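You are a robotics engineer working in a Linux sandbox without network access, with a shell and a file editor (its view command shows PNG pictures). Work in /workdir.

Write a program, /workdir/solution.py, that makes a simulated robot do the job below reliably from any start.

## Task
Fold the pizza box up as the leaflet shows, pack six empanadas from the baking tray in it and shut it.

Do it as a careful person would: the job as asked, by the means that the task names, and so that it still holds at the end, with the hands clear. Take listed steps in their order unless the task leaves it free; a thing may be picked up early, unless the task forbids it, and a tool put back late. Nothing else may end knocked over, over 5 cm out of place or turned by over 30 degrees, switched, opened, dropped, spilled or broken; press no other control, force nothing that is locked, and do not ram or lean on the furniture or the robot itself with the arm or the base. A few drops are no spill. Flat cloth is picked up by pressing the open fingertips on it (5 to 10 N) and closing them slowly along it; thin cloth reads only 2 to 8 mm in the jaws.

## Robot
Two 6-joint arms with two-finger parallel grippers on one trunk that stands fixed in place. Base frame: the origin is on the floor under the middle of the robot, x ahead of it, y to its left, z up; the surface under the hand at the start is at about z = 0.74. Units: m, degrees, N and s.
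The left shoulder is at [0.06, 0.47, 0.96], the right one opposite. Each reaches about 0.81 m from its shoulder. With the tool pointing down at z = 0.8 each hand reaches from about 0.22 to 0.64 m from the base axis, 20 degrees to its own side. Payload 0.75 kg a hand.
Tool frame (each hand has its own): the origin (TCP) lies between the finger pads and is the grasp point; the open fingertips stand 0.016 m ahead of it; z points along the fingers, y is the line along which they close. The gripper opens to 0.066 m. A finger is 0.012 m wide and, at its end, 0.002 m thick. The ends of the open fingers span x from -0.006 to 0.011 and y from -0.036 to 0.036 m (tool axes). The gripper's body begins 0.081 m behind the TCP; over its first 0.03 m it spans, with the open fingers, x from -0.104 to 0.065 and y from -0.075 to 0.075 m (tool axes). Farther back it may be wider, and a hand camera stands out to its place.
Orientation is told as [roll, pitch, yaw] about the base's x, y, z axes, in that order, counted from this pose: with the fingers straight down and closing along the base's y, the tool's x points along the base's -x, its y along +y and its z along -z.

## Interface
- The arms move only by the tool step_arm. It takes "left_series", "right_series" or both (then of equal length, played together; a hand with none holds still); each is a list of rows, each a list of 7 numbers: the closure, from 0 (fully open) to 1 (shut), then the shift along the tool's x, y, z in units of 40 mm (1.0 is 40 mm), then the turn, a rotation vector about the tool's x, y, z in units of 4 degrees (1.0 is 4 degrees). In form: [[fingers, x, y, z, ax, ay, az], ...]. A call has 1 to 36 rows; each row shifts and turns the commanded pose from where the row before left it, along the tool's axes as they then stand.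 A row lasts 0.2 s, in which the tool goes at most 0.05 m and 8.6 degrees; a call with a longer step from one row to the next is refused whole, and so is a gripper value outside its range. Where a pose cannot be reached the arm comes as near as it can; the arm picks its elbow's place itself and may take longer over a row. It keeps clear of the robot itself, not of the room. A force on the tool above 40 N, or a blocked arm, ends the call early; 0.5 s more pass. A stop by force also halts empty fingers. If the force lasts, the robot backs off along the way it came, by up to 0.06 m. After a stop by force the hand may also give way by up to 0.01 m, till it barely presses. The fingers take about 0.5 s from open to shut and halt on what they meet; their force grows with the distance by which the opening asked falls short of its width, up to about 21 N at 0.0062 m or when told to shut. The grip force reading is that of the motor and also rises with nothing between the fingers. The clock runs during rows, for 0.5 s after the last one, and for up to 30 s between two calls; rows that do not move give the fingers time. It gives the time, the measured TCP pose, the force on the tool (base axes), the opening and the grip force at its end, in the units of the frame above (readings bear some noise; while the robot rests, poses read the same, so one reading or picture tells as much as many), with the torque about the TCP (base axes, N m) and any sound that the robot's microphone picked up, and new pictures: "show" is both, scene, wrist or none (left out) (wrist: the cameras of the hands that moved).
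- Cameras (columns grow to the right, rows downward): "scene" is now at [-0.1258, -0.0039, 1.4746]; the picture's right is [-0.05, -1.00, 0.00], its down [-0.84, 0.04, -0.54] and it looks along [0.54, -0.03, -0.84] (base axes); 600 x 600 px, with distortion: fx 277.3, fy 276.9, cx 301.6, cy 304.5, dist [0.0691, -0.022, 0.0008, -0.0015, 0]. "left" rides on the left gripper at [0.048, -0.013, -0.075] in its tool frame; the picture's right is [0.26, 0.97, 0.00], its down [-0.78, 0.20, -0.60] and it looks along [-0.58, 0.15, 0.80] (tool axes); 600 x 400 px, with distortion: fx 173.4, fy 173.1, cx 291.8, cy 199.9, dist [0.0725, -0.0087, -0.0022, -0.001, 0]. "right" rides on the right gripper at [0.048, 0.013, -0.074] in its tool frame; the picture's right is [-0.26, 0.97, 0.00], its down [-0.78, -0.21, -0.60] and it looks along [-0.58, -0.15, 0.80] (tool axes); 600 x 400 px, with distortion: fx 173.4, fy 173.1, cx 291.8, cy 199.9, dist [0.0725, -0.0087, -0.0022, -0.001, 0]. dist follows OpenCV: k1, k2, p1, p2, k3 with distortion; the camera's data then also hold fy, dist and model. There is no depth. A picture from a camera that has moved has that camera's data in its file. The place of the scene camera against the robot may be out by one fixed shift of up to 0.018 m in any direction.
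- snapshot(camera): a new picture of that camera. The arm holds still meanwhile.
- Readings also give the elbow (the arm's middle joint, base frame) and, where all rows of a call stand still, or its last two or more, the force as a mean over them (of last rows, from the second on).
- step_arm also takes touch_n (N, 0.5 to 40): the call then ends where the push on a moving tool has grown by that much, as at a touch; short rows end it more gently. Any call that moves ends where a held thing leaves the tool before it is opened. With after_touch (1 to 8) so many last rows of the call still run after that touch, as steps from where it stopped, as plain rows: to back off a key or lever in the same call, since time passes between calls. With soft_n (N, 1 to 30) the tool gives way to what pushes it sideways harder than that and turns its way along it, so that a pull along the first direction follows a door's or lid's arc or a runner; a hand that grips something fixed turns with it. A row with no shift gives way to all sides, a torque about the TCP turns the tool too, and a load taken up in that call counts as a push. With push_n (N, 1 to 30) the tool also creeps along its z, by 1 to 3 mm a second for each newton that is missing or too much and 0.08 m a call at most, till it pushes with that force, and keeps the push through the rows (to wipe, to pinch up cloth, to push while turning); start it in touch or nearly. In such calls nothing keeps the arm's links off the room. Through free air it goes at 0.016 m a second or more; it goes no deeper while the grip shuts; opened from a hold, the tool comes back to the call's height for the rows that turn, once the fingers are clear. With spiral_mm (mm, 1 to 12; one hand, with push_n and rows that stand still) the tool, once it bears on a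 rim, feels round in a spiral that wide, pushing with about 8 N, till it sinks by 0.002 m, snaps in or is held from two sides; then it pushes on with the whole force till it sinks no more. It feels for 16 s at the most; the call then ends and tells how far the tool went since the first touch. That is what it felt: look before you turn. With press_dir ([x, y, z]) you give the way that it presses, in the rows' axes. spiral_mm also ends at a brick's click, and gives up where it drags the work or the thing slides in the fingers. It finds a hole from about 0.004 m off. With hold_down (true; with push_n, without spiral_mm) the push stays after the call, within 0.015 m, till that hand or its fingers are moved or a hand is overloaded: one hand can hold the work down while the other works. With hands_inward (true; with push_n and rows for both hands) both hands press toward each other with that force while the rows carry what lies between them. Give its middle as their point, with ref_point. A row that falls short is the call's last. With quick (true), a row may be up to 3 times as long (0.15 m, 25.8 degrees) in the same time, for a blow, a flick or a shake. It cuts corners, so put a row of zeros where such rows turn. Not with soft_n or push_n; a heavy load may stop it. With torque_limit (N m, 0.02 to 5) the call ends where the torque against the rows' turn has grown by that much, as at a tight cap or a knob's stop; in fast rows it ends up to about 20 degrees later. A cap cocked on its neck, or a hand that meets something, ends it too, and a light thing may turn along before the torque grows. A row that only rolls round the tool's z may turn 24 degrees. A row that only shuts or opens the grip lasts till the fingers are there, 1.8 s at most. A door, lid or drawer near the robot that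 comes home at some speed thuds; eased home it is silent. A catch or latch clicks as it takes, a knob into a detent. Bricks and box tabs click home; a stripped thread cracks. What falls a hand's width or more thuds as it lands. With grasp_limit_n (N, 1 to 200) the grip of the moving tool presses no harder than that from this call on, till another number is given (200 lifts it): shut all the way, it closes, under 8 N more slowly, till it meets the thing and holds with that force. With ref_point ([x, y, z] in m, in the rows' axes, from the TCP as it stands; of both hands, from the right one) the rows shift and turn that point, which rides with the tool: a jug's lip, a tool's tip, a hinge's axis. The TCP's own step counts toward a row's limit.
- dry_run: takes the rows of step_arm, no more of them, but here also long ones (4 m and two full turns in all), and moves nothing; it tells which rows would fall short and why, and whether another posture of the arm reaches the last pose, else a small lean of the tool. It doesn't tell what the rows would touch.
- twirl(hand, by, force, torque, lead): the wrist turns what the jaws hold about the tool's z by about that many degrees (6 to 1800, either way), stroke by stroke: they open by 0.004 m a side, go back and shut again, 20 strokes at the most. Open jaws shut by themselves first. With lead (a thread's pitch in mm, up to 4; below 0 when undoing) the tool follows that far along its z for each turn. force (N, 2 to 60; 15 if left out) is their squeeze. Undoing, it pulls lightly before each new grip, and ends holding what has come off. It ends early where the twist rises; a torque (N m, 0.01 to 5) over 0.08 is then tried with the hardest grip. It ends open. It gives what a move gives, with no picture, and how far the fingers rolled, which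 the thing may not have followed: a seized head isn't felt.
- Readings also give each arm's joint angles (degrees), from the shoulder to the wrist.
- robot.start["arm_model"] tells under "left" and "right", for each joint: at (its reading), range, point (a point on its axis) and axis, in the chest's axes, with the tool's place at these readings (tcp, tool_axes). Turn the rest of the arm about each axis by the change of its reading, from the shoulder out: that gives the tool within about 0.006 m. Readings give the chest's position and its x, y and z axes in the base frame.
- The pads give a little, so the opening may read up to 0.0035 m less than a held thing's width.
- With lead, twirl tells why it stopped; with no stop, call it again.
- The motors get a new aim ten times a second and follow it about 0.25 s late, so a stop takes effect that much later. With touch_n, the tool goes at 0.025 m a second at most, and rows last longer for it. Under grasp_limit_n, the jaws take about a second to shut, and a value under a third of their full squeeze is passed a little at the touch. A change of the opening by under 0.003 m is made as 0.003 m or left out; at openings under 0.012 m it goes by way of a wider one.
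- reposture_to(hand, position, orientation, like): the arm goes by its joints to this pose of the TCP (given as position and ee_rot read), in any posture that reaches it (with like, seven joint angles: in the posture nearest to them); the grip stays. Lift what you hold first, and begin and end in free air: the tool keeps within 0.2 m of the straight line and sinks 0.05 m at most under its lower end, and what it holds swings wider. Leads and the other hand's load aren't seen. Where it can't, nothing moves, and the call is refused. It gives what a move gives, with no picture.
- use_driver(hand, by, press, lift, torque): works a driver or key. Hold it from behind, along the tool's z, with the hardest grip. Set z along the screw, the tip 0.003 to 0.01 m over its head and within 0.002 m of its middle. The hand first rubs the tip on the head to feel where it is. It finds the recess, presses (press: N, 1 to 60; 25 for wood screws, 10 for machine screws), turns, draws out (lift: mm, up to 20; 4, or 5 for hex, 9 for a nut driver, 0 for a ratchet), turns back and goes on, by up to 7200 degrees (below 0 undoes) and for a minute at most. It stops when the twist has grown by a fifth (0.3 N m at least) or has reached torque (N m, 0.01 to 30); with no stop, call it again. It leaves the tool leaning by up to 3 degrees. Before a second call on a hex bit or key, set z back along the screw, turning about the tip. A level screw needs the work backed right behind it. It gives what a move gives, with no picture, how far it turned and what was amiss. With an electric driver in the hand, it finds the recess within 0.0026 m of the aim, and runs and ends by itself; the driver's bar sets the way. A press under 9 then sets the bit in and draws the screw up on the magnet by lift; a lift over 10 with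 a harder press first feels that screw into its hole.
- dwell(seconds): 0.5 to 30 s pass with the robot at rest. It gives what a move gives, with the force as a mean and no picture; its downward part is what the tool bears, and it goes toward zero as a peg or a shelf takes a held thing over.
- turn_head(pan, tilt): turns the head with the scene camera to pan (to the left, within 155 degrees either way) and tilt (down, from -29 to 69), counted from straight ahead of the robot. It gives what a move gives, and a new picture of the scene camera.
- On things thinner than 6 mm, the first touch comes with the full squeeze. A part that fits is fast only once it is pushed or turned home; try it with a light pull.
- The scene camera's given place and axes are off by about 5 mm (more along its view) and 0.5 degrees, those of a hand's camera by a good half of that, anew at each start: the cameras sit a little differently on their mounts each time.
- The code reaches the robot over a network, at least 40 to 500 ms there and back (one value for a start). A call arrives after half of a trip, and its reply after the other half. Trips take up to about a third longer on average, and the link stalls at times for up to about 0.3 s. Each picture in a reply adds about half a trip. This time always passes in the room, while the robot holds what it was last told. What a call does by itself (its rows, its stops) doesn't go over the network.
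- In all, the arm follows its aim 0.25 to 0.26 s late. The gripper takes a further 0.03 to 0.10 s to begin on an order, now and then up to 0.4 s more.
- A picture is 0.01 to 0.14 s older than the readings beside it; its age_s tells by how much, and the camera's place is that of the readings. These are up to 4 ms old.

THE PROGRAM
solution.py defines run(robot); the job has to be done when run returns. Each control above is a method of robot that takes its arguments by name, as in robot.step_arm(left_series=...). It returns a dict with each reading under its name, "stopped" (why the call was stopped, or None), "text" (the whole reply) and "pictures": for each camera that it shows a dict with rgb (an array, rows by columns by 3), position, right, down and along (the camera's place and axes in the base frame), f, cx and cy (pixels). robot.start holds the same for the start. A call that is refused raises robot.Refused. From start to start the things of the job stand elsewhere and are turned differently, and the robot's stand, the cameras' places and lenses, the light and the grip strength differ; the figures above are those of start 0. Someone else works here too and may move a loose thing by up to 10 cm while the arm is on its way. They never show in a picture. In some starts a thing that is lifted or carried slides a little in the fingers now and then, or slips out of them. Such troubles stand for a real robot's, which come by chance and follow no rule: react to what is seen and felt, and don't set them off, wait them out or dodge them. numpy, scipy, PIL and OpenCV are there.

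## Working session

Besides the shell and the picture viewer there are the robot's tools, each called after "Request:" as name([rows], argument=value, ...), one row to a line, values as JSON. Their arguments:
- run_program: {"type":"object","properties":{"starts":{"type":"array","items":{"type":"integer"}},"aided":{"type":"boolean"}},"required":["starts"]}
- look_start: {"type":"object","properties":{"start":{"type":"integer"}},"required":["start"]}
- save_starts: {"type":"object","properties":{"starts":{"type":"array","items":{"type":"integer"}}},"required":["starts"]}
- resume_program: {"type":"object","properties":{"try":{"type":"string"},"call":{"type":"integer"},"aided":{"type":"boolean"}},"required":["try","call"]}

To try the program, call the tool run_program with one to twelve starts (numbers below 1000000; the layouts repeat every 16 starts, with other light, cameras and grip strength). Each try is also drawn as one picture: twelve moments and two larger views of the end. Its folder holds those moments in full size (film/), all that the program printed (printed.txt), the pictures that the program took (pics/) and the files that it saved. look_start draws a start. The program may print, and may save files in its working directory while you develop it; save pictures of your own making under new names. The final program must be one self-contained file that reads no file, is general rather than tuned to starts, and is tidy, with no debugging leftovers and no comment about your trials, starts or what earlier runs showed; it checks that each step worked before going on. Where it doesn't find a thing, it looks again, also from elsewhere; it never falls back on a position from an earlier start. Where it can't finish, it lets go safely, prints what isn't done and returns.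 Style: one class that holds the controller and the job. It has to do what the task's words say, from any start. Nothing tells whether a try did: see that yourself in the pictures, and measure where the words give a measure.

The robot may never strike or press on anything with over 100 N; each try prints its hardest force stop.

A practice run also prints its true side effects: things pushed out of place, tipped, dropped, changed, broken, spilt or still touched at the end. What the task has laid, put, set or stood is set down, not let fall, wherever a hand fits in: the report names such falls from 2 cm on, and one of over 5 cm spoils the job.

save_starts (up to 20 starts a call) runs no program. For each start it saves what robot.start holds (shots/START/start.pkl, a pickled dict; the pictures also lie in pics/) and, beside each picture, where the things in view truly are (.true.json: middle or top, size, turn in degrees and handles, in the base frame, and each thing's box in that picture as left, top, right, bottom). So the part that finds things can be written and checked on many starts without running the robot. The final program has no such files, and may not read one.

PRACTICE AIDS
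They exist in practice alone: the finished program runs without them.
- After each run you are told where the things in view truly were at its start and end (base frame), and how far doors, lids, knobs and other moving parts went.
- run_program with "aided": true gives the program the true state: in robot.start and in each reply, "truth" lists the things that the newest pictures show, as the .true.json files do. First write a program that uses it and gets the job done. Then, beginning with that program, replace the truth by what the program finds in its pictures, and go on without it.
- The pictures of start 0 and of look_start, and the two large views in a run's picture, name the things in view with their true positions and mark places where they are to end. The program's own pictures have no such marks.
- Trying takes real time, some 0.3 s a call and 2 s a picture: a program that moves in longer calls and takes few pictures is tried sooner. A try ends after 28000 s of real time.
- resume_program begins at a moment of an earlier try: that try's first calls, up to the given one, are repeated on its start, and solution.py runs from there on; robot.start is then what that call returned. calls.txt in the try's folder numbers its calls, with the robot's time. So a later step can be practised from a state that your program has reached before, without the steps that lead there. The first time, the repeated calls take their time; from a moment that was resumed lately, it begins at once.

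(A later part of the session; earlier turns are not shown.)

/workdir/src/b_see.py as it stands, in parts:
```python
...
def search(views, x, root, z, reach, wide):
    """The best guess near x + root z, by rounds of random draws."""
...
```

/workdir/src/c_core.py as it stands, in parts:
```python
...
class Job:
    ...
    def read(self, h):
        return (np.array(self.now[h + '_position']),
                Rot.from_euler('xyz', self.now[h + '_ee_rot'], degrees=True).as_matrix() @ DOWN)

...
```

Request:
run_program(starts=[144,146,147,148,150,151,152,154,156,157,158,159])

```text
start 144: the program ran to its end; ended at 1905 s after 1128 calls; force stops 1, the hardest at 40 N; side effects: none; picture: runs/092_start144/film.png
truly, at the start (base frame, m): pizza box middle [0.43, -0.1, 0.741], turned -180.0 degrees; empanada middle [0.49, 0.329, 0.757], turned -161.0 degrees; pizza box inside top [0.43, -0.102, 0.743], turned -180.0 degrees; empanada middle [0.427, 0.233, 0.757], turned 10.0 degrees; empanada middle [0.407, 0.307, 0.757], turned 21.0 degrees; empanada middle [0.51, 0.255, 0.757], turned 18.0 degrees; empanada middle [0.593, 0.277, 0.757], turned -168.0 degrees; empanada middle [0.574, 0.351, 0.757], turned 8.0 degrees; pizza box right side middle [0.299, -0.1, 0.741], turned to 0.0 degrees (shut 90.0, open 0.0); pizza box right front ear middle [0.299, 0.037, 0.741], turned to -0.0 degrees (shut 90.0, open 0.0); pizza box front wall middle [0.43, 0.036, 0.741], turned to -0.0 degrees (shut 90.0, open 0.0); pizza box wall top middle [0.43, 0.064, 0.741], turned to 0.0 degrees (shut 90.0, open 0.0); pizza box inner wall middle [0.43, 0.091, 0.741], turned to 0.0 degrees (shut 90.0, open 0.0); baking tray middle [0.5, 0.292, 0.746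], turned -75.0 degrees; pizza box right back ear middle [0.299, -0.236, 0.741], turned to 0.0 degrees (shut 90.0, open 0.0); pizza box back wall middle [0.43, -0.237, 0.741], turned to -0.0 degrees (shut 90.0, open 0.0)
truly, at the end (base frame, m): pizza box middle [0.349, -0.014, 0.741], turned -180.0 degrees; baking tray middle [0.499, 0.294, 0.746], turned -75.0 degrees
truly, parts that move: pizza box right side turns from 90 (shut) to 0 (open) degrees: 0 at the start, 0 to 149.6 on the way, 89.3 at the end; pizza box right front ear turns from 90 (shut) to 0 (open) degrees: -0 at the start, -32.1 to 167.6 on the way, 89.6 at the end; pizza box front wall turns from 90 (shut) to 0 (open) degrees: -0 at the start, -0.2 to 91.3 on the way, 89.4 at the end; pizza box wall top turns from 90 (shut) to 0 (open) degrees: 0 at the start, -0.1 to 97.7 on the way, 90.8 at the end; pizza box inner wall turns from 90 (shut) to 0 (open) degrees: 0 at the start, -0.1 to 109.3 on the way, 88.4 at the end; pizza box right back ear turns from 90 (shut) to 0 (open) degrees: 0 at the start, -32.6 to 171.4 on the way, 92.1 at the end; pizza box back wall turns from 90 (shut) to 0 (open) degrees: -0 at the start, -0.4 to 90.5 on the way, 87.3 at the end; pizza box left side turns from 90 (shut) to 0 (open) degrees: 0 at the start, 0 to 160.1 on the way, 89.3 at the end
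Done at 112 s: find the blank.
Done at 558 s: fold the side walls up.
Done at 751 s: fold the front ears in.
Done at 794 s: fold the front wall up.
Done at 904 s: lock the inner wall.
Done at 974 s: fold the back ears in.
Done at 1492 s: fold the wings and the flap up.
Done at 1549 s: fold the back wall up.
Done at 1804 s: pack the empanadas.
Done at 1904 s: shut the lid.

start 146: the program ran to its end; ended at 1666 s after 1383 calls; force stops 13, the hardest at 40 N; side effects: empanada2 was dropped, not set down; empanada was let fall 7 cm into its place; picture: runs/092_start146/film.png
truly, at the start (base frame, m): pizza box middle [0.43, -0.1, 0.741], turned -180.0 degrees; empanada middle [0.496, 0.244, 0.757], turned -11.0 degrees; pizza box inside top [0.43, -0.102, 0.743], turned -180.0 degrees; empanada middle [0.579, 0.223, 0.757], turned 163.0 degrees; empanada middle [0.412, 0.265, 0.757], turned -19.0 degrees; empanada middle [0.514, 0.318, 0.757], turned 170.0 degrees; empanada middle [0.598, 0.297, 0.757], turned -21.0 degrees; empanada middle [0.431, 0.339, 0.757], turned -8.0 degrees; pizza box right side middle [0.299, -0.1, 0.741], turned to 0.0 degrees (shut 90.0, open 0.0); pizza box right front ear middle [0.299, 0.037, 0.741], turned to -0.0 degrees (shut 90.0, open 0.0); pizza box front wall middle [0.43, 0.036, 0.741], turned to -0.0 degrees (shut 90.0, open 0.0); baking tray middle [0.505, 0.281, 0.746], turned -104.0 degrees; pizza box wall top middle [0.43, 0.064, 0.741], turned to 0.0 degrees (shut 90.0, open 0.0); pizza box inner wall middle [0.43, 0.091, 0.741], turned to 0.0 degrees (shut 90.0, open 0.0); pizza box right back ear middle [0.299, -0.236, 0.741], turned to 0.0 degrees (shut 90.0, open 0.0); pizza box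 back wall middle [0.43, -0.237, 0.741], turned to -0.0 degrees (shut 90.0, open 0.0)
truly, at the end (base frame, m): baking tray middle [0.505, 0.281, 0.746], turned -104.0 degrees
truly, parts that move: pizza box right side turns from 90 (shut) to 0 (open) degrees: 0 at the start, 0 to 148.3 on the way, 89.8 at the end; pizza box right front ear turns from 90 (shut) to 0 (open) degrees: -0 at the start, -27.8 to 166.7 on the way, 89.6 at the end; pizza box front wall turns from 90 (shut) to 0 (open) degrees: -0 at the start, -0.2 to 102.5 on the way, 89.4 at the end; pizza box wall top turns from 90 (shut) to 0 (open) degrees: 0 at the start, 0 to 97.6 on the way, 91.1 at the end; pizza box inner wall turns from 90 (shut) to 0 (open) degrees: 0 at the start, 0 to 102 on the way, 88.1 at the end; pizza box right back ear turns from 90 (shut) to 0 (open) degrees: 0 at the start, -27.9 to 171.4 on the way, 90 at the end; pizza box back wall turns from 90 (shut) to 0 (open) degrees: -0 at the start, -1.4 to 90.5 on the way, 87.5 at the end; pizza box left side turns from 90 (shut) to 0 (open) degrees: 0 at the start, 0 to 151.2 on the way, 89.5 at the end
Done at 90 s: find the blank.
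Done at 366 s: fold the side walls up.
Done at 520 s: fold the front ears in.
Done at 554 s: fold the front wall up.
Done at 666 s: lock the inner wall.
Done at 738 s: fold the back ears in.
Done at 1367 s: fold the wings and the flap up.
Done at 1410 s: fold the back wall up.
Done at 1592 s: pack the empanadas.
Done at 1666 s: shut the lid.

start 147: the program ran to its end; ended at 1845 s after 1263 calls; force stops 9, the hardest at 42 N; side effects: none; picture: runs/092_start147/film.png
truly, at the start (base frame, m): pizza box middle [0.38, -0.05, 0.741], turned -180.0 degrees; empanada middle [0.501, 0.237, 0.757], turned -179.0 degrees; pizza box inside top [0.38, -0.052, 0.743], turned -180.0 degrees; empanada middle [0.416, 0.245, 0.757], turned -1.0 degrees; empanada middle [0.337, 0.328, 0.757], turned -8.0 degrees; empanada middle [0.33, 0.252, 0.757], turned 168.0 degrees; empanada middle [0.422, 0.32, 0.757], turned 178.0 degrees; empanada middle [0.508, 0.313, 0.757], turned 170.0 degrees; pizza box right side middle [0.249, -0.05, 0.741], turned to 0.0 degrees (shut 90.0, open 0.0); pizza box right front ear middle [0.249, 0.087, 0.741], turned to -0.0 degrees (shut 90.0, open 0.0); pizza box front wall middle [0.38, 0.086, 0.741], turned to -0.0 degrees (shut 90.0, open 0.0); pizza box wall top middle [0.38, 0.114, 0.741], turned to 0.0 degrees (shut 90.0, open 0.0); baking tray middle [0.419, 0.282, 0.746], turned 85.0 degrees; pizza box right back ear middle [0.249, -0.186, 0.741], turned to 0.0 degrees (shut 90.0, open 0.0); pizza box inner wall middle [0.38, 0.141, 0.741], turned to 0.0 degrees (shut 90.0, open 0.0); pizza box back wall middle [0.38, -0.187, 0.741], turned to -0.0 degrees (shut 90.0, open 0.0)
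truly, at the end (base frame, m): pizza box middle [0.35, -0.009, 0.741], turned 177.0 degrees; baking tray middle [0.419, 0.282, 0.746], turned 85.0 degrees
truly, parts that move: pizza box right side turns from 90 (shut) to 0 (open) degrees: 0 at the start, -0.2 to 150.2 on the way, 89.4 at the end; pizza box right front ear turns from 90 (shut) to 0 (open) degrees: -0 at the start, -35.9 to 158.7 on the way, 89.6 at the end; pizza box front wall turns from 90 (shut) to 0 (open) degrees: -0 at the start, -0.2 to 91.2 on the way, 89.4 at the end; pizza box wall top turns from 90 (shut) to 0 (open) degrees: 0 at the start, 0 to 98.3 on the way, 91.5 at the end; pizza box right back ear turns from 90 (shut) to 0 (open) degrees: 0 at the start, -36.6 to 168.9 on the way, 90 at the end; pizza box inner wall turns from 90 (shut) to 0 (open) degrees: 0 at the start, -0.2 to 104.8 on the way, 87.7 at the end; pizza box back wall turns from 90 (shut) to 0 (open) degrees: -0 at the start, -0.4 to 90.5 on the way, 87.5 at the end; pizza box left side turns from 90 (shut) to 0 (open) degrees: 0 at the start, 0 to 159.8 on the way, 89.8 at the end
Done at 97 s: find the blank.
Done at 468 s: fold the side walls up.
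Done at 626 s: fold the front ears in.
Done at 666 s: fold the front wall up.
Done at 757 s: lock the inner wall.
Done at 860 s: fold the back ears in.
Done at 1469 s: fold the wings and the flap up.
Done at 1532 s: fold the back wall up.
Done at 1759 s: pack the empanadas.
Done at 1845 s: shut the lid.

start 148: the program ran to its end; ended at 1361 s after 1027 calls; force stops 2, the hardest at 40 N; side effects: none; picture: runs/092_start148/film.png
truly, at the start (base frame, m): pizza box middle [0.43, -0.1, 0.741], turned -180.0 degrees; empanada middle [0.49, 0.261, 0.757], turned -78.0 degrees; pizza box inside top [0.43, -0.102, 0.743], turned -180.0 degrees; empanada middle [0.391, 0.318, 0.757], turned -68.0 degrees; empanada middle [0.434, 0.424, 0.757], turned -65.0 degrees; empanada middle [0.418, 0.236, 0.757], turned 106.0 degrees; empanada middle [0.462, 0.342, 0.757], turned 113.0 degrees; empanada middle [0.363, 0.399, 0.757], turned -76.0 degrees; pizza box right front ear middle [0.299, 0.037, 0.741], turned to -0.0 degrees (shut 90.0, open 0.0); pizza box right side middle [0.299, -0.1, 0.741], turned to 0.0 degrees (shut 90.0, open 0.0); pizza box front wall middle [0.43, 0.036, 0.741], turned to -0.0 degrees (shut 90.0, open 0.0); pizza box wall top middle [0.43, 0.064, 0.741], turned to 0.0 degrees (shut 90.0, open 0.0); pizza box inner wall middle [0.43, 0.091, 0.741], turned to 0.0 degrees (shut 90.0, open 0.0); baking tray middle [0.426, 0.33, 0.746], turned -161.0 degrees; pizza box right back ear middle [0.299, -0.236, 0.741], turned to 0.0 degrees (shut 90.0, open 0.0); pizza box back wall middle [0.43, -0.237, 0.741], turned to -0.0 degrees (shut 90.0, open 0.0)
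truly, at the end (base frame, m): pizza box middle [0.351, -0.011, 0.741], turned 180.0 degrees; baking tray middle [0.426, 0.33, 0.746], turned -162.0 degrees
truly, parts that move: pizza box right front ear turns from 90 (shut) to 0 (open) degrees: -0 at the start, -29 to 169.6 on the way, 89.6 at the end; pizza box right side turns from 90 (shut) to 0 (open) degrees: 0 at the start, 0 to 148.9 on the way, 89.2 at the end; pizza box front wall turns from 90 (shut) to 0 (open) degrees: -0 at the start, -0.2 to 91.3 on the way, 89.4 at the end; pizza box wall top turns from 90 (shut) to 0 (open) degrees: 0 at the start, 0 to 97.3 on the way, 89.9 at the end; pizza box inner wall turns from 90 (shut) to 0 (open) degrees: 0 at the start, 0 to 109.2 on the way, 89.2 at the end; pizza box right back ear turns from 90 (shut) to 0 (open) degrees: 0 at the start, -29.3 to 172 on the way, 90 at the end; pizza box back wall turns from 90 (shut) to 0 (open) degrees: -0 at the start, -0.6 to 90.5 on the way, 87.3 at the end; pizza box lid flap turns from 90 (shut) to 0 (open) degrees: 0 at the start, 0 to 99.5 on the way, 88.2 at the end
Done at 92 s: find the blank.
Done at 413 s: fold the side walls up.
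Done at 535 s: fold the front ears in.
Done at 571 s: fold the front wall up.
Done at 652 s: lock the inner wall.
Done at 713 s: fold the back ears in.
Done at 1028 s: fold the wings and the flap up.
Done at 1086 s: fold the back wall up.
Done at 1281 s: pack the empanadas.
Done at 1361 s: shut the lid.

start 150: the program ran to its end; ended at 1592 s after 1162 calls; force stops 9, the hardest at 47 N; side effects: none; picture: runs/092_start150/film.png
truly, at the start (base frame, m): pizza box middle [0.43, -0.1, 0.741], turned -180.0 degrees; empanada middle [0.372, 0.327, 0.757], turned -13.0 degrees; pizza box inside top [0.43, -0.102, 0.743], turned -180.0 degrees; empanada middle [0.453, 0.299, 0.757], turned 165.0 degrees; empanada middle [0.51, 0.199, 0.757], turned 158.0 degrees; empanada middle [0.535, 0.271, 0.757], turned -26.0 degrees; empanada middle [0.347, 0.255, 0.757], turned -24.0 degrees; empanada middle [0.429, 0.227, 0.757], turned -16.0 degrees; baking tray middle [0.441, 0.263, 0.746], turned -109.0 degrees; pizza box right front ear middle [0.299, 0.037, 0.741], turned to -0.0 degrees (shut 90.0, open 0.0); pizza box right side middle [0.299, -0.1, 0.741], turned to 0.0 degrees (shut 90.0, open 0.0); pizza box front wall middle [0.43, 0.036, 0.741], turned to -0.0 degrees (shut 90.0, open 0.0); pizza box wall top middle [0.43, 0.064, 0.741], turned to 0.0 degrees (shut 90.0, open 0.0); pizza box inner wall middle [0.43, 0.091, 0.741], turned to 0.0 degrees (shut 90.0, open 0.0); pizza box right back ear middle [0.299, -0.236, 0.741], turned to 0.0 degrees (shut 90.0, open 0.0); pizza box left front ear middle [0.561, 0.037, 0.741], turned to -0.0 degrees (shut 90.0, open 0.0)
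truly, at the end (base frame, m): pizza box middle [0.35, -0.001, 0.741], turned 178.0 degrees; baking tray middle [0.441, 0.263, 0.746], turned -109.0 degrees
truly, parts that move: pizza box right front ear turns from 90 (shut) to 0 (open) degrees: -0 at the start, -39.4 to 170 on the way, 89.6 at the end; pizza box right side turns from 90 (shut) to 0 (open) degrees: 0 at the start, 0 to 151.3 on the way, 89.8 at the end; pizza box front wall turns from 90 (shut) to 0 (open) degrees: -0 at the start, -0.2 to 91.5 on the way, 89.4 at the end; pizza box wall top turns from 90 (shut) to 0 (open) degrees: 0 at the start, 0 to 97.7 on the way, 90.3 at the end; pizza box inner wall turns from 90 (shut) to 0 (open) degrees: 0 at the start, 0 to 110.2 on the way, 88.9 at the end; pizza box right back ear turns from 90 (shut) to 0 (open) degrees: 0 at the start, -40.1 to 171.8 on the way, 90 at the end; pizza box left front ear turns from 90 (shut) to 0 (open) degrees: -0 at the start, -30.8 to 165.8 on the way, 89.6 at the end; pizza box back wall turns from 90 (shut) to 0 (open) degrees: -0 at the start, -0.7 to 90.5 on the way, 87.2 at the end
Done at 96 s: find the blank.
Done at 462 s: fold the side walls up.
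Done at 636 s: fold the front ears in.
Done at 673 s: fold the front wall up.
Done at 766 s: lock the inner wall.
Done at 826 s: fold the back ears in.
Done at 1245 s: fold the wings and the flap up.
Done at 1304 s: fold the back wall up.
Done at 1507 s: pack the empanadas.
Done at 1592 s: shut the lid.

start 151: the program ran to its end; ended at 1501 s after 1117 calls; force stops 6, the hardest at 42 N; side effects: none; picture: runs/092_start151/film.png
truly, at the start (base frame, m): pizza box middle [0.38, -0.15, 0.741], turned -180.0 degrees; empanada middle [0.4, 0.216, 0.757], turned -8.0 degrees; pizza box inside top [0.38, -0.152, 0.743], turned -180.0 degrees; empanada middle [0.485, 0.199, 0.757], turned 174.0 degrees; empanada middle [0.5, 0.273, 0.757], turned 163.0 degrees; empanada middle [0.316, 0.233, 0.757], turned 161.0 degrees; empanada middle [0.331, 0.307, 0.757], turned -15.0 degrees; empanada middle [0.416, 0.29, 0.757], turned 171.0 degrees; pizza box front wall middle [0.38, -0.014, 0.741], turned to -0.0 degrees (shut 90.0, open 0.0); pizza box wall top middle [0.38, 0.014, 0.741], turned to 0.0 degrees (shut 90.0, open 0.0); pizza box right front ear middle [0.249, -0.013, 0.741], turned to -0.0 degrees (shut 90.0, open 0.0); pizza box inner wall middle [0.38, 0.041, 0.741], turned to 0.0 degrees (shut 90.0, open 0.0); pizza box right side middle [0.249, -0.15, 0.741], turned to 0.0 degrees (shut 90.0, open 0.0); baking tray middle [0.408, 0.253, 0.746], turned 78.0 degrees; pizza box left front ear middle [0.511, -0.013, 0.741], turned to -0.0 degrees (shut 90.0, open 0.0); pizza box left side middle [0.511, -0.15, 0.741], turned to 0.0 degrees (shut 90.0, open 0.0)
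truly, at the end (base frame, m): pizza box middle [0.344, -0.002, 0.741], turned 179.0 degrees; baking tray middle [0.408, 0.253, 0.746], turned 79.0 degrees
truly, parts that move: pizza box front wall turns from 90 (shut) to 0 (open) degrees: -0 at the start, -0.2 to 90.9 on the way, 89.4 at the end; pizza box wall top turns from 90 (shut) to 0 (open) degrees: 0 at the start, 0 to 98.4 on the way, 90.1 at the end; pizza box right front ear turns from 90 (shut) to 0 (open) degrees: -0 at the start, -38.3 to 162.7 on the way, 89.6 at the end; pizza box inner wall turns from 90 (shut) to 0 (open) degrees: 0 at the start, -1.4 to 109.1 on the way, 89 at the end; pizza box right side turns from 90 (shut) to 0 (open) degrees: 0 at the start, 0 to 151.4 on the way, 90.9 at the end; pizza box left front ear turns from 90 (shut) to 0 (open) degrees: -0 at the start, -75.2 to 163.3 on the way, 89.6 at the end; pizza box left side turns from 90 (shut) to 0 (open) degrees: 0 at the start, 0 to 160.1 on the way, 89.2 at the end; pizza box back wall turns from 90 (shut) to 0 (open) degrees: -0 at the start, -0.1 to 90.5 on the way, 87.4 at the end
Done at 94 s: find the blank.
Done at 428 s: fold the side walls up.
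Done at 583 s: fold the front ears in.
Done at 618 s: fold the front wall up.
Done at 703 s: lock the inner wall.
Done at 798 s: fold the back ears in.
Done at 1170 s: fold the wings and the flap up.
Done at 1228 s: fold the back wall up.
Done at 1422 s: pack the empanadas.
Done at 1501 s: shut the lid.

start 152: the program ran to its end; ended at 1851 s after 1102 calls; force stops 2, the hardest at 40 N; side effects: none; picture: runs/092_start152/film.png
truly, at the start (base frame, m): pizza box middle [0.43, -0.1, 0.741], turned -180.0 degrees; empanada middle [0.516, 0.297, 0.757], turned 172.0 degrees; pizza box inside top [0.43, -0.102, 0.743], turned -180.0 degrees; empanada middle [0.5, 0.223, 0.757], turned -9.0 degrees; empanada middle [0.432, 0.315, 0.757], turned -6.0 degrees; empanada middle [0.6, 0.279, 0.757], turned -19.0 degrees; empanada middle [0.416, 0.241, 0.757], turned -17.0 degrees; empanada middle [0.584, 0.205, 0.757], turned 165.0 degrees; baking tray middle [0.508, 0.26, 0.746], turned -102.0 degrees; pizza box right front ear middle [0.299, 0.037, 0.741], turned to -0.0 degrees (shut 90.0, open 0.0); pizza box right side middle [0.299, -0.1, 0.741], turned to 0.0 degrees (shut 90.0, open 0.0); pizza box front wall middle [0.43, 0.036, 0.741], turned to -0.0 degrees (shut 90.0, open 0.0); pizza box inner wall middle [0.43, 0.091, 0.741], turned to 0.0 degrees (shut 90.0, open 0.0); pizza box wall top middle [0.43, 0.064, 0.741], turned to 0.0 degrees (shut 90.0, open 0.0); pizza box right back ear middle [0.299, -0.236, 0.741], turned to 0.0 degrees (shut 90.0, open 0.0); pizza box back wall middle [0.43, -0.237, 0.741], turned to -0.0 degrees (shut 90.0, open 0.0)
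truly, at the end (base frame, m): pizza box middle [0.368, -0.009, 0.741], turned 176.0 degrees; baking tray middle [0.508, 0.26, 0.746], turned -102.0 degrees
truly, parts that move: pizza box right front ear turns from 90 (shut) to 0 (open) degrees: -0 at the start, -69.1 to 165.4 on the way, 89.6 at the end; pizza box right side turns from 90 (shut) to 0 (open) degrees: 0 at the start, 0 to 158.5 on the way, 90.7 at the end; pizza box front wall turns from 90 (shut) to 0 (open) degrees: -0 at the start, -0.2 to 91.2 on the way, 89.4 at the end; pizza box inner wall turns from 90 (shut) to 0 (open) degrees: 0 at the start, 0 to 108.7 on the way, 88.4 at the end; pizza box wall top turns from 90 (shut) to 0 (open) degrees: 0 at the start, -0.3 to 97.7 on the way, 90.8 at the end; pizza box right back ear turns from 90 (shut) to 0 (open) degrees: 0 at the start, -69.1 to 170.5 on the way, 91.9 at the end; pizza box back wall turns from 90 (shut) to 0 (open) degrees: -0 at the start, -0.7 to 90.5 on the way, 87.5 at the end; pizza box lid flap turns from 90 (shut) to 0 (open) degrees: 0 at the start, 0 to 113.5 on the way, 86.1 at the end
Done at 112 s: find the blank.
Done at 612 s: fold the side walls up.
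Done at 798 s: fold the front ears in.
Done at 842 s: fold the front wall up.
Done at 947 s: lock the inner wall.
Done at 1019 s: fold the back ears in.
Done at 1438 s: fold the wings and the flap up.
Done at 1509 s: fold the back wall up.
Done at 1758 s: pack the empanadas.
Done at 1851 s: shut the lid.

start 154: the program ran to its end; ended at 2068 s after 1216 calls; force stops 6, the hardest at 43 N; side effects: none; picture: runs/092_start154/film.png
truly, at the start (base frame, m): pizza box middle [0.38, -0.15, 0.741], turned -180.0 degrees; empanada middle [0.288, 0.28, 0.757], turned -1.0 degrees; pizza box inside top [0.38, -0.152, 0.743], turned -180.0 degrees; empanada middle [0.374, 0.282, 0.757], turned -175.0 degrees; empanada middle [0.376, 0.206, 0.757], turned 6.0 degrees; empanada middle [0.46, 0.284, 0.757], turned 177.0 degrees; empanada middle [0.462, 0.208, 0.757], turned -172.0 degrees; empanada middle [0.29, 0.204, 0.757], turned 175.0 degrees; pizza box front wall middle [0.38, -0.014, 0.741], turned to -0.0 degrees (shut 90.0, open 0.0); pizza box wall top middle [0.38, 0.014, 0.741], turned to 0.0 degrees (shut 90.0, open 0.0); pizza box inner wall middle [0.38, 0.041, 0.741], turned to 0.0 degrees (shut 90.0, open 0.0); pizza box right front ear middle [0.249, -0.013, 0.741], turned to -0.0 degrees (shut 90.0, open 0.0); pizza box left front ear middle [0.511, -0.013, 0.741], turned to -0.0 degrees (shut 90.0, open 0.0); pizza box right side middle [0.249, -0.15, 0.741], turned to 0.0 degrees (shut 90.0, open 0.0); pizza box left side middle [0.511, -0.15, 0.741], turned to 0.0 degrees (shut 90.0, open 0.0); baking tray middle [0.375, 0.244, 0.746], turned 92.0 degrees
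truly, at the end (base frame, m): baking tray middle [0.375, 0.244, 0.746], turned 92.0 degrees
truly, parts that move: pizza box front wall turns from 90 (shut) to 0 (open) degrees: -0 at the start, -0.2 to 91 on the way, 89.4 at the end; pizza box wall top turns from 90 (shut) to 0 (open) degrees: 0 at the start, 0 to 98.3 on the way, 90 at the end; pizza box inner wall turns from 90 (shut) to 0 (open) degrees: 0 at the start, -1.1 to 109.1 on the way, 89.2 at the end; pizza box right front ear turns from 90 (shut) to 0 (open) degrees: -0 at the start, -68.6 to 160.5 on the way, 89.6 at the end; pizza box left front ear turns from 90 (shut) to 0 (open) degrees: -0 at the start, -73.2 to 165.5 on the way, 89.6 at the end; pizza box right side turns from 90 (shut) to 0 (open) degrees: 0 at the start, 0 to 157.9 on the way, 90.5 at the end; pizza box left side turns from 90 (shut) to 0 (open) degrees: 0 at the start, 0 to 159.5 on the way, 89.4 at the end; pizza box back wall turns from 90 (shut) to 0 (open) degrees: -0 at the start, -0.3 to 90.6 on the way, 87.5 at the end
Done at 114 s: find the blank.
Done at 585 s: fold the side walls up.
Done at 782 s: fold the front ears in.
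Done at 828 s: fold the front wall up.
Done at 947 s: lock the inner wall.
Done at 1023 s: fold the back ears in.
Done at 1518 s: fold the wings and the flap up.
Done at 1628 s: fold the back wall up.
Done at 1972 s: pack the empanadas.
Done at 2068 s: shut the lid.

start 156: the program ran to its end; ended at 1386 s after 1042 calls; force stops 3, the hardest at 40 N; side effects: none; picture: runs/092_start156/film.png
truly, at the start (base frame, m): pizza box middle [0.43, -0.1, 0.741], turned -180.0 degrees; empanada middle [0.446, 0.317, 0.757], turned -175.0 degrees; pizza box inside top [0.43, -0.102, 0.743], turned -180.0 degrees; empanada middle [0.448, 0.241, 0.757], turned 6.0 degrees; empanada middle [0.534, 0.244, 0.757], turned -172.0 degrees; empanada middle [0.363, 0.238, 0.757], turned 175.0 degrees; empanada middle [0.36, 0.314, 0.757], turned -1.0 degrees; empanada middle [0.532, 0.32, 0.757], turned 177.0 degrees; pizza box right front ear middle [0.299, 0.037, 0.741], turned to -0.0 degrees (shut 90.0, open 0.0); pizza box right side middle [0.299, -0.1, 0.741], turned to 0.0 degrees (shut 90.0, open 0.0); pizza box front wall middle [0.43, 0.036, 0.741], turned to -0.0 degrees (shut 90.0, open 0.0); pizza box wall top middle [0.43, 0.064, 0.741], turned to 0.0 degrees (shut 90.0, open 0.0); pizza box inner wall middle [0.43, 0.091, 0.741], turned to 0.0 degrees (shut 90.0, open 0.0); pizza box right back ear middle [0.299, -0.236, 0.741], turned to 0.0 degrees (shut 90.0, open 0.0); baking tray middle [0.447, 0.279, 0.746], turned 92.0 degrees; pizza box left front ear middle [0.561, 0.037, 0.741], turned to -0.0 degrees (shut 90.0, open 0.0)
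truly, at the end (base frame, m): baking tray middle [0.45, 0.272, 0.746], turned 93.0 degrees
truly, parts that move: pizza box right front ear turns from 90 (shut) to 0 (open) degrees: -0 at the start, -50.4 to 169.9 on the way, 89.6 at the end; pizza box right side turns from 90 (shut) to 0 (open) degrees: 0 at the start, 0 to 152.4 on the way, 89.4 at the end; pizza box front wall turns from 90 (shut) to 0 (open) degrees: -0 at the start, -0.2 to 91.2 on the way, 89.4 at the end; pizza box wall top turns from 90 (shut) to 0 (open) degrees: 0 at the start, 0 to 97.8 on the way, 90.2 at the end; pizza box inner wall turns from 90 (shut) to 0 (open) degrees: 0 at the start, 0 to 109.6 on the way, 88.9 at the end; pizza box right back ear turns from 90 (shut) to 0 (open) degrees: 0 at the start, -50.4 to 168 on the way, 90 at the end; pizza box left front ear turns from 90 (shut) to 0 (open) degrees: -0 at the start, -39 to 166.4 on the way, 89.6 at the end; pizza box back wall turns from 90 (shut) to 0 (open) degrees: -0 at the start, -1.5 to 90.5 on the way, 87.5 at the end
Done at 93 s: find the blank.
Done at 379 s: fold the side walls up.
Done at 523 s: fold the front ears in.
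Done at 558 s: fold the front wall up.
Done at 645 s: lock the inner wall.
Done at 703 s: fold the back ears in.
Done at 1050 s: fold the wings and the flap up.
Done at 1106 s: fold the back wall up.
Done at 1308 s: pack the empanadas.
Done at 1386 s: shut the lid.

start 157: the program ran to its end; ended at 1493 s after 1059 calls; force stops 0; side effects: none; picture: runs/092_start157/film.png
truly, at the start (base frame, m): pizza box middle [0.43, -0.1, 0.741], turned -180.0 degrees; empanada middle [0.544, 0.278, 0.757], turned -161.0 degrees; pizza box inside top [0.43, -0.102, 0.743], turned -180.0 degrees; empanada middle [0.376, 0.241, 0.757], turned -174.0 degrees; empanada middle [0.443, 0.334, 0.757], turned -164.0 degrees; empanada middle [0.359, 0.315, 0.757], turned 10.0 degrees; empanada middle [0.46, 0.259, 0.757], turned 17.0 degrees; empanada middle [0.527, 0.352, 0.757], turned -172.0 degrees; baking tray middle [0.452, 0.296, 0.746], turned 103.0 degrees; pizza box right side middle [0.299, -0.1, 0.741], turned to 0.0 degrees (shut 90.0, open 0.0); pizza box right front ear middle [0.299, 0.037, 0.741], turned to -0.0 degrees (shut 90.0, open 0.0); pizza box front wall middle [0.43, 0.036, 0.741], turned to -0.0 degrees (shut 90.0, open 0.0); pizza box wall top middle [0.43, 0.064, 0.741], turned to 0.0 degrees (shut 90.0, open 0.0); pizza box inner wall middle [0.43, 0.091, 0.741], turned to 0.0 degrees (shut 90.0, open 0.0); pizza box right back ear middle [0.299, -0.236, 0.741], turned to 0.0 degrees (shut 90.0, open 0.0); pizza box back wall middle [0.43, -0.237, 0.741], turned to -0.0 degrees (shut 90.0, open 0.0)
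truly, at the end (base frame, m): baking tray middle [0.45, 0.299, 0.746], turned 103.0 degrees
truly, parts that move: pizza box right side turns from 90 (shut) to 0 (open) degrees: 0 at the start, 0 to 159.3 on the way, 89.5 at the end; pizza box right front ear turns from 90 (shut) to 0 (open) degrees: -0 at the start, -73.4 to 169.1 on the way, 89.6 at the end; pizza box front wall turns from 90 (shut) to 0 (open) degrees: -0 at the start, -0.2 to 91.1 on the way, 89.4 at the end; pizza box wall top turns from 90 (shut) to 0 (open) degrees: 0 at the start, 0 to 98.4 on the way, 89.8 at the end; pizza box inner wall turns from 90 (shut) to 0 (open) degrees: 0 at the start, -1.1 to 109.3 on the way, 89.4 at the end; pizza box right back ear turns from 90 (shut) to 0 (open) degrees: 0 at the start, -73.5 to 172 on the way, 90.9 at the end; pizza box back wall turns from 90 (shut) to 0 (open) degrees: -0 at the start, -0.9 to 90.5 on the way, 87.5 at the end; pizza box lid flap turns from 90 (shut) to 0 (open) degrees: 0 at the start, 0 to 111.2 on the way, 85.8 at the end
Done at 98 s: find the blank.
Done at 467 s: fold the side walls up.
Done at 625 s: fold the front ears in.
Done at 663 s: fold the front wall up.
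Done at 757 s: lock the inner wall.
Done at 819 s: fold the back ears in.
Done at 1142 s: fold the wings and the flap up.
Done at 1201 s: fold the back wall up.
Done at 1413 s: pack the empanadas.
Done at 1493 s: shut the lid.

start 158: the program ran to its end; ended at 1424 s after 1076 calls; force stops 6, the hardest at 42 N; side effects: none; picture: runs/092_start158/film.png
truly, at the start (base frame, m): pizza box middle [0.43, -0.1, 0.741], turned -180.0 degrees; empanada middle [0.398, 0.418, 0.757], turned -117.0 degrees; pizza box inside top [0.43, -0.102, 0.743], turned -180.0 degrees; empanada middle [0.436, 0.309, 0.757], turned 72.0 degrees; empanada middle [0.468, 0.389, 0.757], turned -106.0 degrees; empanada middle [0.366, 0.338, 0.757], turned -109.0 degrees; empanada middle [0.403, 0.23, 0.757], turned -119.0 degrees; empanada middle [0.333, 0.258, 0.757], turned 65.0 degrees; pizza box right front ear middle [0.299, 0.037, 0.741], turned to -0.0 degrees (shut 90.0, open 0.0); pizza box right side middle [0.299, -0.1, 0.741], turned to 0.0 degrees (shut 90.0, open 0.0); pizza box front wall middle [0.43, 0.036, 0.741], turned to -0.0 degrees (shut 90.0, open 0.0); pizza box wall top middle [0.43, 0.064, 0.741], turned to 0.0 degrees (shut 90.0, open 0.0); pizza box inner wall middle [0.43, 0.091, 0.741], turned to 0.0 degrees (shut 90.0, open 0.0); baking tray middle [0.401, 0.324, 0.746], turned 158.0 degrees; pizza box right back ear middle [0.299, -0.236, 0.741], turned to 0.0 degrees (shut 90.0, open 0.0); pizza box left front ear middle [0.561, 0.037, 0.741], turned to -0.0 degrees (shut 90.0, open 0.0)
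truly, at the end (base frame, m): baking tray middle [0.4, 0.325, 0.746], turned 158.0 degrees
truly, parts that move: pizza box right front ear turns from 90 (shut) to 0 (open) degrees: -0 at the start, -35.2 to 166.4 on the way, 89.6 at the end; pizza box right side turns from 90 (shut) to 0 (open) degrees: 0 at the start, 0 to 150.5 on the way, 89.5 at the end; pizza box front wall turns from 90 (shut) to 0 (open) degrees: -0 at the start, -0.2 to 91.2 on the way, 89.4 at the end; pizza box wall top turns from 90 (shut) to 0 (open) degrees: 0 at the start, 0 to 97.9 on the way, 90 at the end; pizza box inner wall turns from 90 (shut) to 0 (open) degrees: 0 at the start, -0.1 to 109.4 on the way, 89.2 at the end; pizza box right back ear turns from 90 (shut) to 0 (open) degrees: 0 at the start, -35.7 to 170.9 on the way, 90.8 at the end; pizza box left front ear turns from 90 (shut) to 0 (open) degrees: -0 at the start, -78.8 to 164.1 on the way, 89.6 at the end; pizza box lid flap turns from 90 (shut) to 0 (open) degrees: 0 at the start, 0 to 112.3 on the way, 85.8 at the end
Done at 92 s: find the blank.
Done at 402 s: fold the side walls up.
Done at 558 s: fold the front ears in.
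Done at 594 s: fold the front wall up.
Done at 687 s: lock the inner wall.
Done at 747 s: fold the back ears in.
Done at 1094 s: fold the wings and the flap up.
Done at 1150 s: fold the back wall up.
Done at 1347 s: pack the empanadas.
Done at 1424 s: shut the lid.

start 159: the program ran to its end; ended at 1484 s after 1068 calls; force stops 1, the hardest at 40 N; side effects: none; picture: runs/092_start159/film.png
truly, at the start (base frame, m): pizza box middle [0.43, -0.1, 0.741], turned -180.0 degrees; empanada middle [0.556, 0.338, 0.757], turned 10.0 degrees; pizza box inside top [0.43, -0.102, 0.743], turned -180.0 degrees; empanada middle [0.474, 0.312, 0.757], turned -159.0 degrees; empanada middle [0.414, 0.214, 0.757], turned 12.0 degrees; empanada middle [0.578, 0.266, 0.757], turned -166.0 degrees; empanada middle [0.496, 0.24, 0.757], turned 20.0 degrees; empanada middle [0.392, 0.286, 0.757], turned 23.0 degrees; pizza box right side middle [0.299, -0.1, 0.741], turned to 0.0 degrees (shut 90.0, open 0.0); baking tray middle [0.485, 0.276, 0.746], turned -73.0 degrees; pizza box right front ear middle [0.299, 0.037, 0.741], turned to -0.0 degrees (shut 90.0, open 0.0); pizza box front wall middle [0.43, 0.036, 0.741], turned to -0.0 degrees (shut 90.0, open 0.0); pizza box wall top middle [0.43, 0.064, 0.741], turned to 0.0 degrees (shut 90.0, open 0.0); pizza box right back ear middle [0.299, -0.236, 0.741], turned to 0.0 degrees (shut 90.0, open 0.0); pizza box inner wall middle [0.43, 0.091, 0.741], turned to 0.0 degrees (shut 90.0, open 0.0); pizza box back wall middle [0.43, -0.237, 0.741], turned to -0.0 degrees (shut 90.0, open 0.0)
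truly, at the end (base frame, m): pizza box middle [0.365, -0.009, 0.741], turned 177.0 degrees; baking tray middle [0.485, 0.275, 0.746], turned -73.0 degrees
truly, parts that move: pizza box right side turns from 90 (shut) to 0 (open) degrees: 0 at the start, 0 to 146.1 on the way, 89.3 at the end; pizza box right front ear turns from 90 (shut) to 0 (open) degrees: -0 at the start, -21.8 to 168.8 on the way, 89.6 at the end; pizza box front wall turns from 90 (shut) to 0 (open) degrees: -0 at the start, -0.2 to 91.4 on the way, 89.4 at the end; pizza box wall top turns from 90 (shut) to 0 (open) degrees: 0 at the start, 0 to 97.9 on the way, 89.2 at the end; pizza box right back ear turns from 90 (shut) to 0 (open) degrees: 0 at the start, -22.1 to 171.3 on the way, 90.8 at the end; pizza box inner wall turns from 90 (shut) to 0 (open) degrees: 0 at the start, -0.1 to 109.3 on the way, 89.9 at the end; pizza box back wall turns from 90 (shut) to 0 (open) degrees: -0 at the start, -1 to 90.5 on the way, 87.5 at the end; pizza box left side turns from 90 (shut) to 0 (open) degrees: 0 at the start, 0 to 160.6 on the way, 90.3 at the end
Done at 95 s: find the blank.
Done at 414 s: fold the side walls up.
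Done at 553 s: fold the front ears in.
Done at 588 s: fold the front wall up.
Done at 686 s: lock the inner wall.
Done at 746 s: fold the back ears in.
Done at 1138 s: fold the wings and the flap up.
Done at 1196 s: fold the back wall up.
Done at 1405 s: pack the empanadas.
Done at 1484 s: shut the lid.
```

```bash
cd /workdir; ls runs | tail -15; ls runs/092_start146; cat runs/092_start146/printed.txt; wc -l solution.py src/*.py
```

```text
091_start138
091_start139
091_start141
092_start144
092_start146
092_start147
092_start148
092_start150
092_start151
092_start152
092_start154
092_start156
092_start157
092_start158
092_start159
calls.txt
film
film.png
pics
printed.txt
solution.py
Done at 90 s: find the blank.
Done at 366 s: fold the side walls up.
Done at 520 s: fold the front ears in.
Done at 554 s: fold the front wall up.
Done at 666 s: lock the inner wall.
Done at 738 s: fold the back ears in.
Done at 1367 s: fold the wings and the flap up.
Done at 1410 s: fold the back wall up.
Done at 1592 s: pack the empanadas.
Done at 1666 s: shut the lid.
  1470 solution.py
   139 src/a_head.py
   313 src/b_see.py
   164 src/c_core.py
    97 src/d_look.py
   231 src/e_fold.py
   209 src/f_walls.py
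   100 src/g_lid.py
    65 src/h_pack.py
   174 src/i_job.py
    21 src/z_run.py
  2983 total
```

View /workdir/runs/092_start146/film.png

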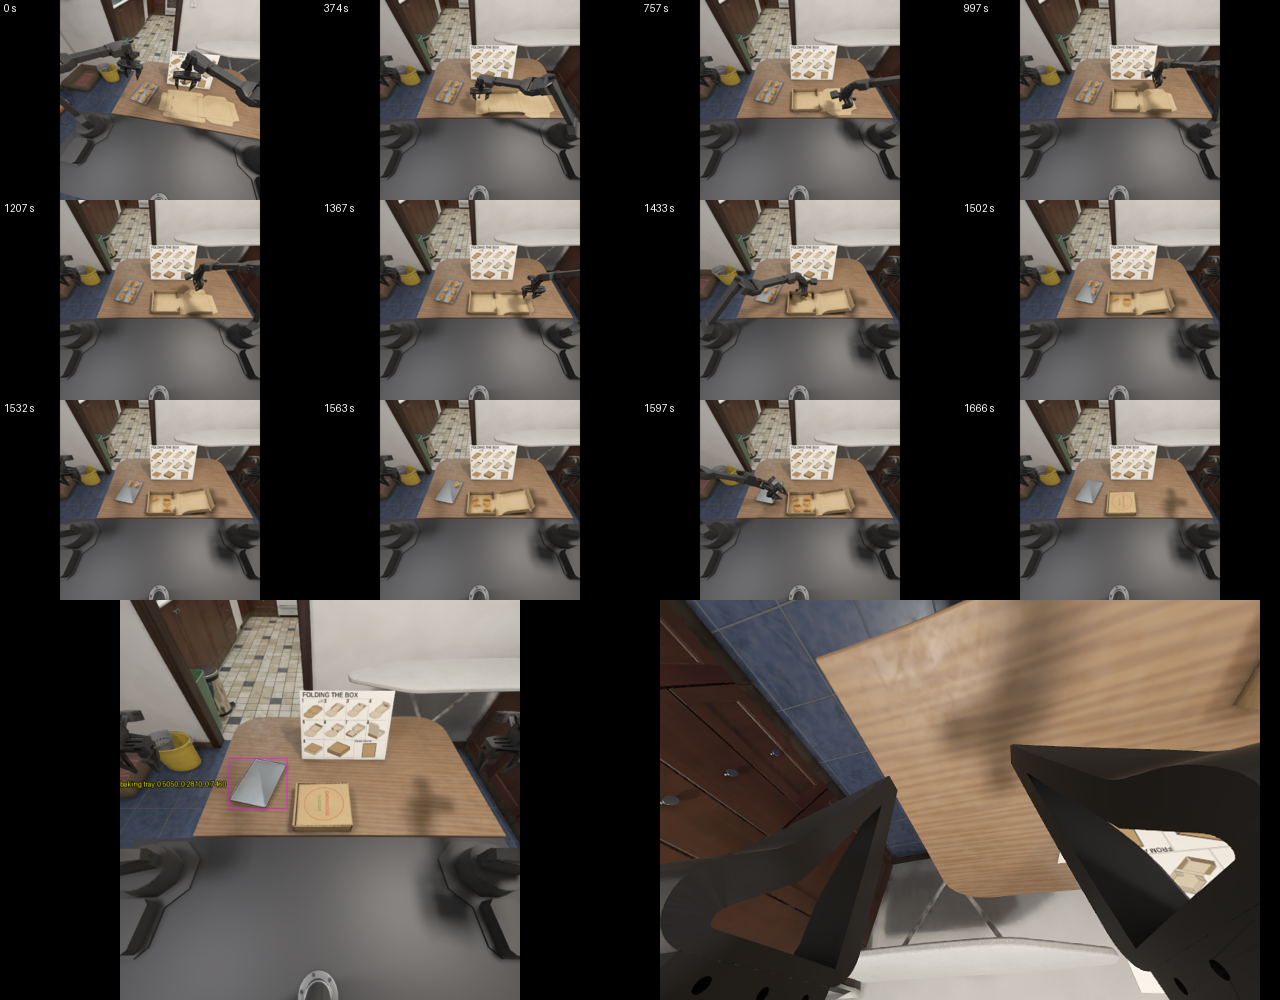

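```bash
cd /workdir; cat src/h_pack.py; awk '{print}' runs/092_start146/calls.txt | awk -F'[ \t]+' 'NR>1' | grep -n "" | sed -n '1,3p' | cut -c1-250; python3 - <<'E'
import re
L=open('/workdir/runs/092_start146/calls.txt').read().splitlines()
print(len(L))
for l in L:
    m=re.search(r'(\d+\.\d+)',l)
    if m and 1410<=float(m.group(1))<=1505: print(l[:200])
E
```

```text
    # ---- the empanadas
    def stock(self, h, name):
        """The empanadas that a camera sees outside the box, and how many of them cover a part of its floor."""
        (c, B), mask = self.box(), crust(self.view(name), self.x)
        outside = [e for e in pastries(mask)
                   if np.linalg.norm((e[0] - shoulder(h))[:2]) < 0.72 and max(abs((e[0] - c) @ B)) > 0.105]
        dough = (np.argwhere(mask) * CELL + AREA[:, 0] - c[:2]) @ B[:2, :2]
        return outside, lambda middle, half: (abs(dough - middle) < half).all(1).sum() * CELL ** 2 / 0.00207

    def take(self, h, place, along, width, lean, misses):
        """Grips an empanada softly across its width; gives the tool point that stands for its foot, or None."""
        t = np.array([0, 0, 0.012])

        def pose(z):
            u = along if along @ (place - shoulder(h)) > 0 else -along
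            poses = [at(place + Z * (self.x[3] + 0.0095 + 0.007 * np.sin(np.radians(a))),
                        rot(np.cross(u, Z), a) @ tool(-Z, np.cross(Z, u)), t)
                     for a in (lean, lean - 10, lean + 12, lean + 24)]
            p, R = next((p for p in poses if all(reachable(h, (p[0] + Z * k, p[1])) for k in (0, 0.12))), poses[0])
            return p + Z * z, R
        for k in range(5):
            self.over(h, pose(0.07), 0.87, WIDE)
            near = [e for e in pastries(crust(self.view(h), self.x)) if np.linalg.norm(e[0] - place) < 0.04]
            if not near:
                return None
            old, (place, along, width) = place, min(near, key=lambda e: np.linalg.norm(e[0] - place))
            if k and np.linalg.norm(place - old) < 0.005:
                break
        self.spotted(place, along)
        # One that has fallen may stand on its edge or lie against the tray's rim, and is taken higher up.
        on_edge = width < 0.029
        jaws, up = (0.05, 0.01) if on_edge and misses % 3 < 2 else (0.058, 0.005 * (misses % 3 == 2))
        self.note('W%.0f' % (width * 1000))
        self.go(h, pose(0.035), jaws=jaws)
        self.settle(h, tries=2)
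        self.go(h, pose(up), step=0.012)
        self.settle(h, tries=1)
        self.grip(h, 0, grasp_limit_n=4)
        self.show('got', h)
        foot = (place + Z * (self.x[3] + 0.004) - self.pose(h)[0]) @ self.pose(h)[1]
        if (0.016 if on_edge else 0.028) < self.width(h) < 0.047:
            self.taken = h, pose(up)
        else:
            self.grip(h, max(jaws, self.width(h) + 0.005))
        self.rise(h, 0.83)
        return foot if self.jaws[h] < 0.015 < self.width(h) else None

    def put(self, h, foot, x, y, lean):
        """Sets the held empanada down in the box, lengthwise; tells whether it was still in the fingers."""
        def pose(z):
            u = self.box()[1] @ -Y
            return at(self.spot(x, y, z + CARD), rot(np.cross(u, Z), lean) @ tool(-Z, np.cross(Z, u)), foot)
        self.hover(h, lambda: pose(0.07), z=0.83, jaws=None)
        if self.width(h) < 0.015:
            return False
        self.go(h, pose(0.02))
        self.settle(h, tries=1)
        self.go(h, pose(0), step=0.008)
        self.settle(h, tries=1)
        self.show('set', h)
        self.grip(h, min(WIDE, self.width(h) + 0.013))
        self.taken = None
        self.rise(h, 0.84)
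        return True
1:2 2.8 s step_arm
2:3 3.6 s reposture_to
3:4 7.9 s step_arm
1383
1186 1410.0 s step_arm
1187 1411.0 s step_arm
1188 1415.9 s step_arm
1189 1416.0 s snapshot
1190 1416.2 s snapshot
1191 1418.4 s step_arm
1192 1419.4 s step_arm
1193 1419.4 s snapshot
1194 1420.7 s step_arm
1195 1420.7 s snapshot
1196 1421.7 s step_arm
1197 1422.5 s step_arm
1198 1423.2 s step_arm
1199 1424.4 s step_arm
1200 1425.1 s step_arm
1201 1427.8 s step_arm
1202 1429.2 s step_arm
1203 1432.0 s step_arm
1204 1432.7 s step_arm
1205 1432.8 s snapshot
1206 1432.9 s snapshot
1207 1434.3 s step_arm
1208 1435.1 s step_arm
1209 1436.2 s step_arm
1210 1437.0 s step_arm
1211 1438.0 s step_arm
1212 1439.6 s step_arm
1213 1440.8 s step_arm
1214 1446.1 s step_arm
1215 1446.2 s snapshot
1216 1446.4 s snapshot
1217 1449.0 s step_arm
1218 1450.0 s step_arm
1219 1450.0 s snapshot
1220 1451.0 s step_arm
1221 1451.1 s snapshot
1222 1452.1 s step_arm
1223 1452.9 s step_arm
1224 1453.6 s step_arm
1225 1454.8 s step_arm
1226 1455.5 s step_arm
1227 1458.0 s step_arm
1228 1459.4 s step_arm
1229 1462.9 s step_arm
1230 1463.8 s step_arm
1231 1463.9 s snapshot
1232 1464.0 s snapshot
1233 1465.4 s step_arm
1234 1466.2 s reposture_to
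1235 1471.3 s step_arm
1236 1471.4 s snapshot
1237 1471.6 s snapshot
1238 1474.3 s step_arm
1239 1475.2 s step_arm
1240 1475.3 s snapshot
1241 1476.1 s step_arm
1242 1476.2 s snapshot
1243 1477.2 s step_arm
1244 1478.0 s step_arm
1245 1478.7 s step_arm
1246 1479.9 s step_arm
1247 1480.6 s step_arm
1248 1482.8 s step_arm
1249 1484.1 s step_arm
1250 1487.9 s step_arm
1251 1488.7 s step_arm
1252 1488.7 s snapshot
1253 1488.8 s snapshot
1254 1490.2 s step_arm
1255 1490.9 s step_arm
1256 1492.1 s step_arm
1257 1492.8 s step_arm
1258 1493.6 s step_arm
1259 1495.0 s step_arm
1260 1496.1 s step_arm
1261 1501.3 s step_arm
1262 1501.3 s snapshot
1263 1501.5 s snapshot
1264 1504.6 s step_arm
```

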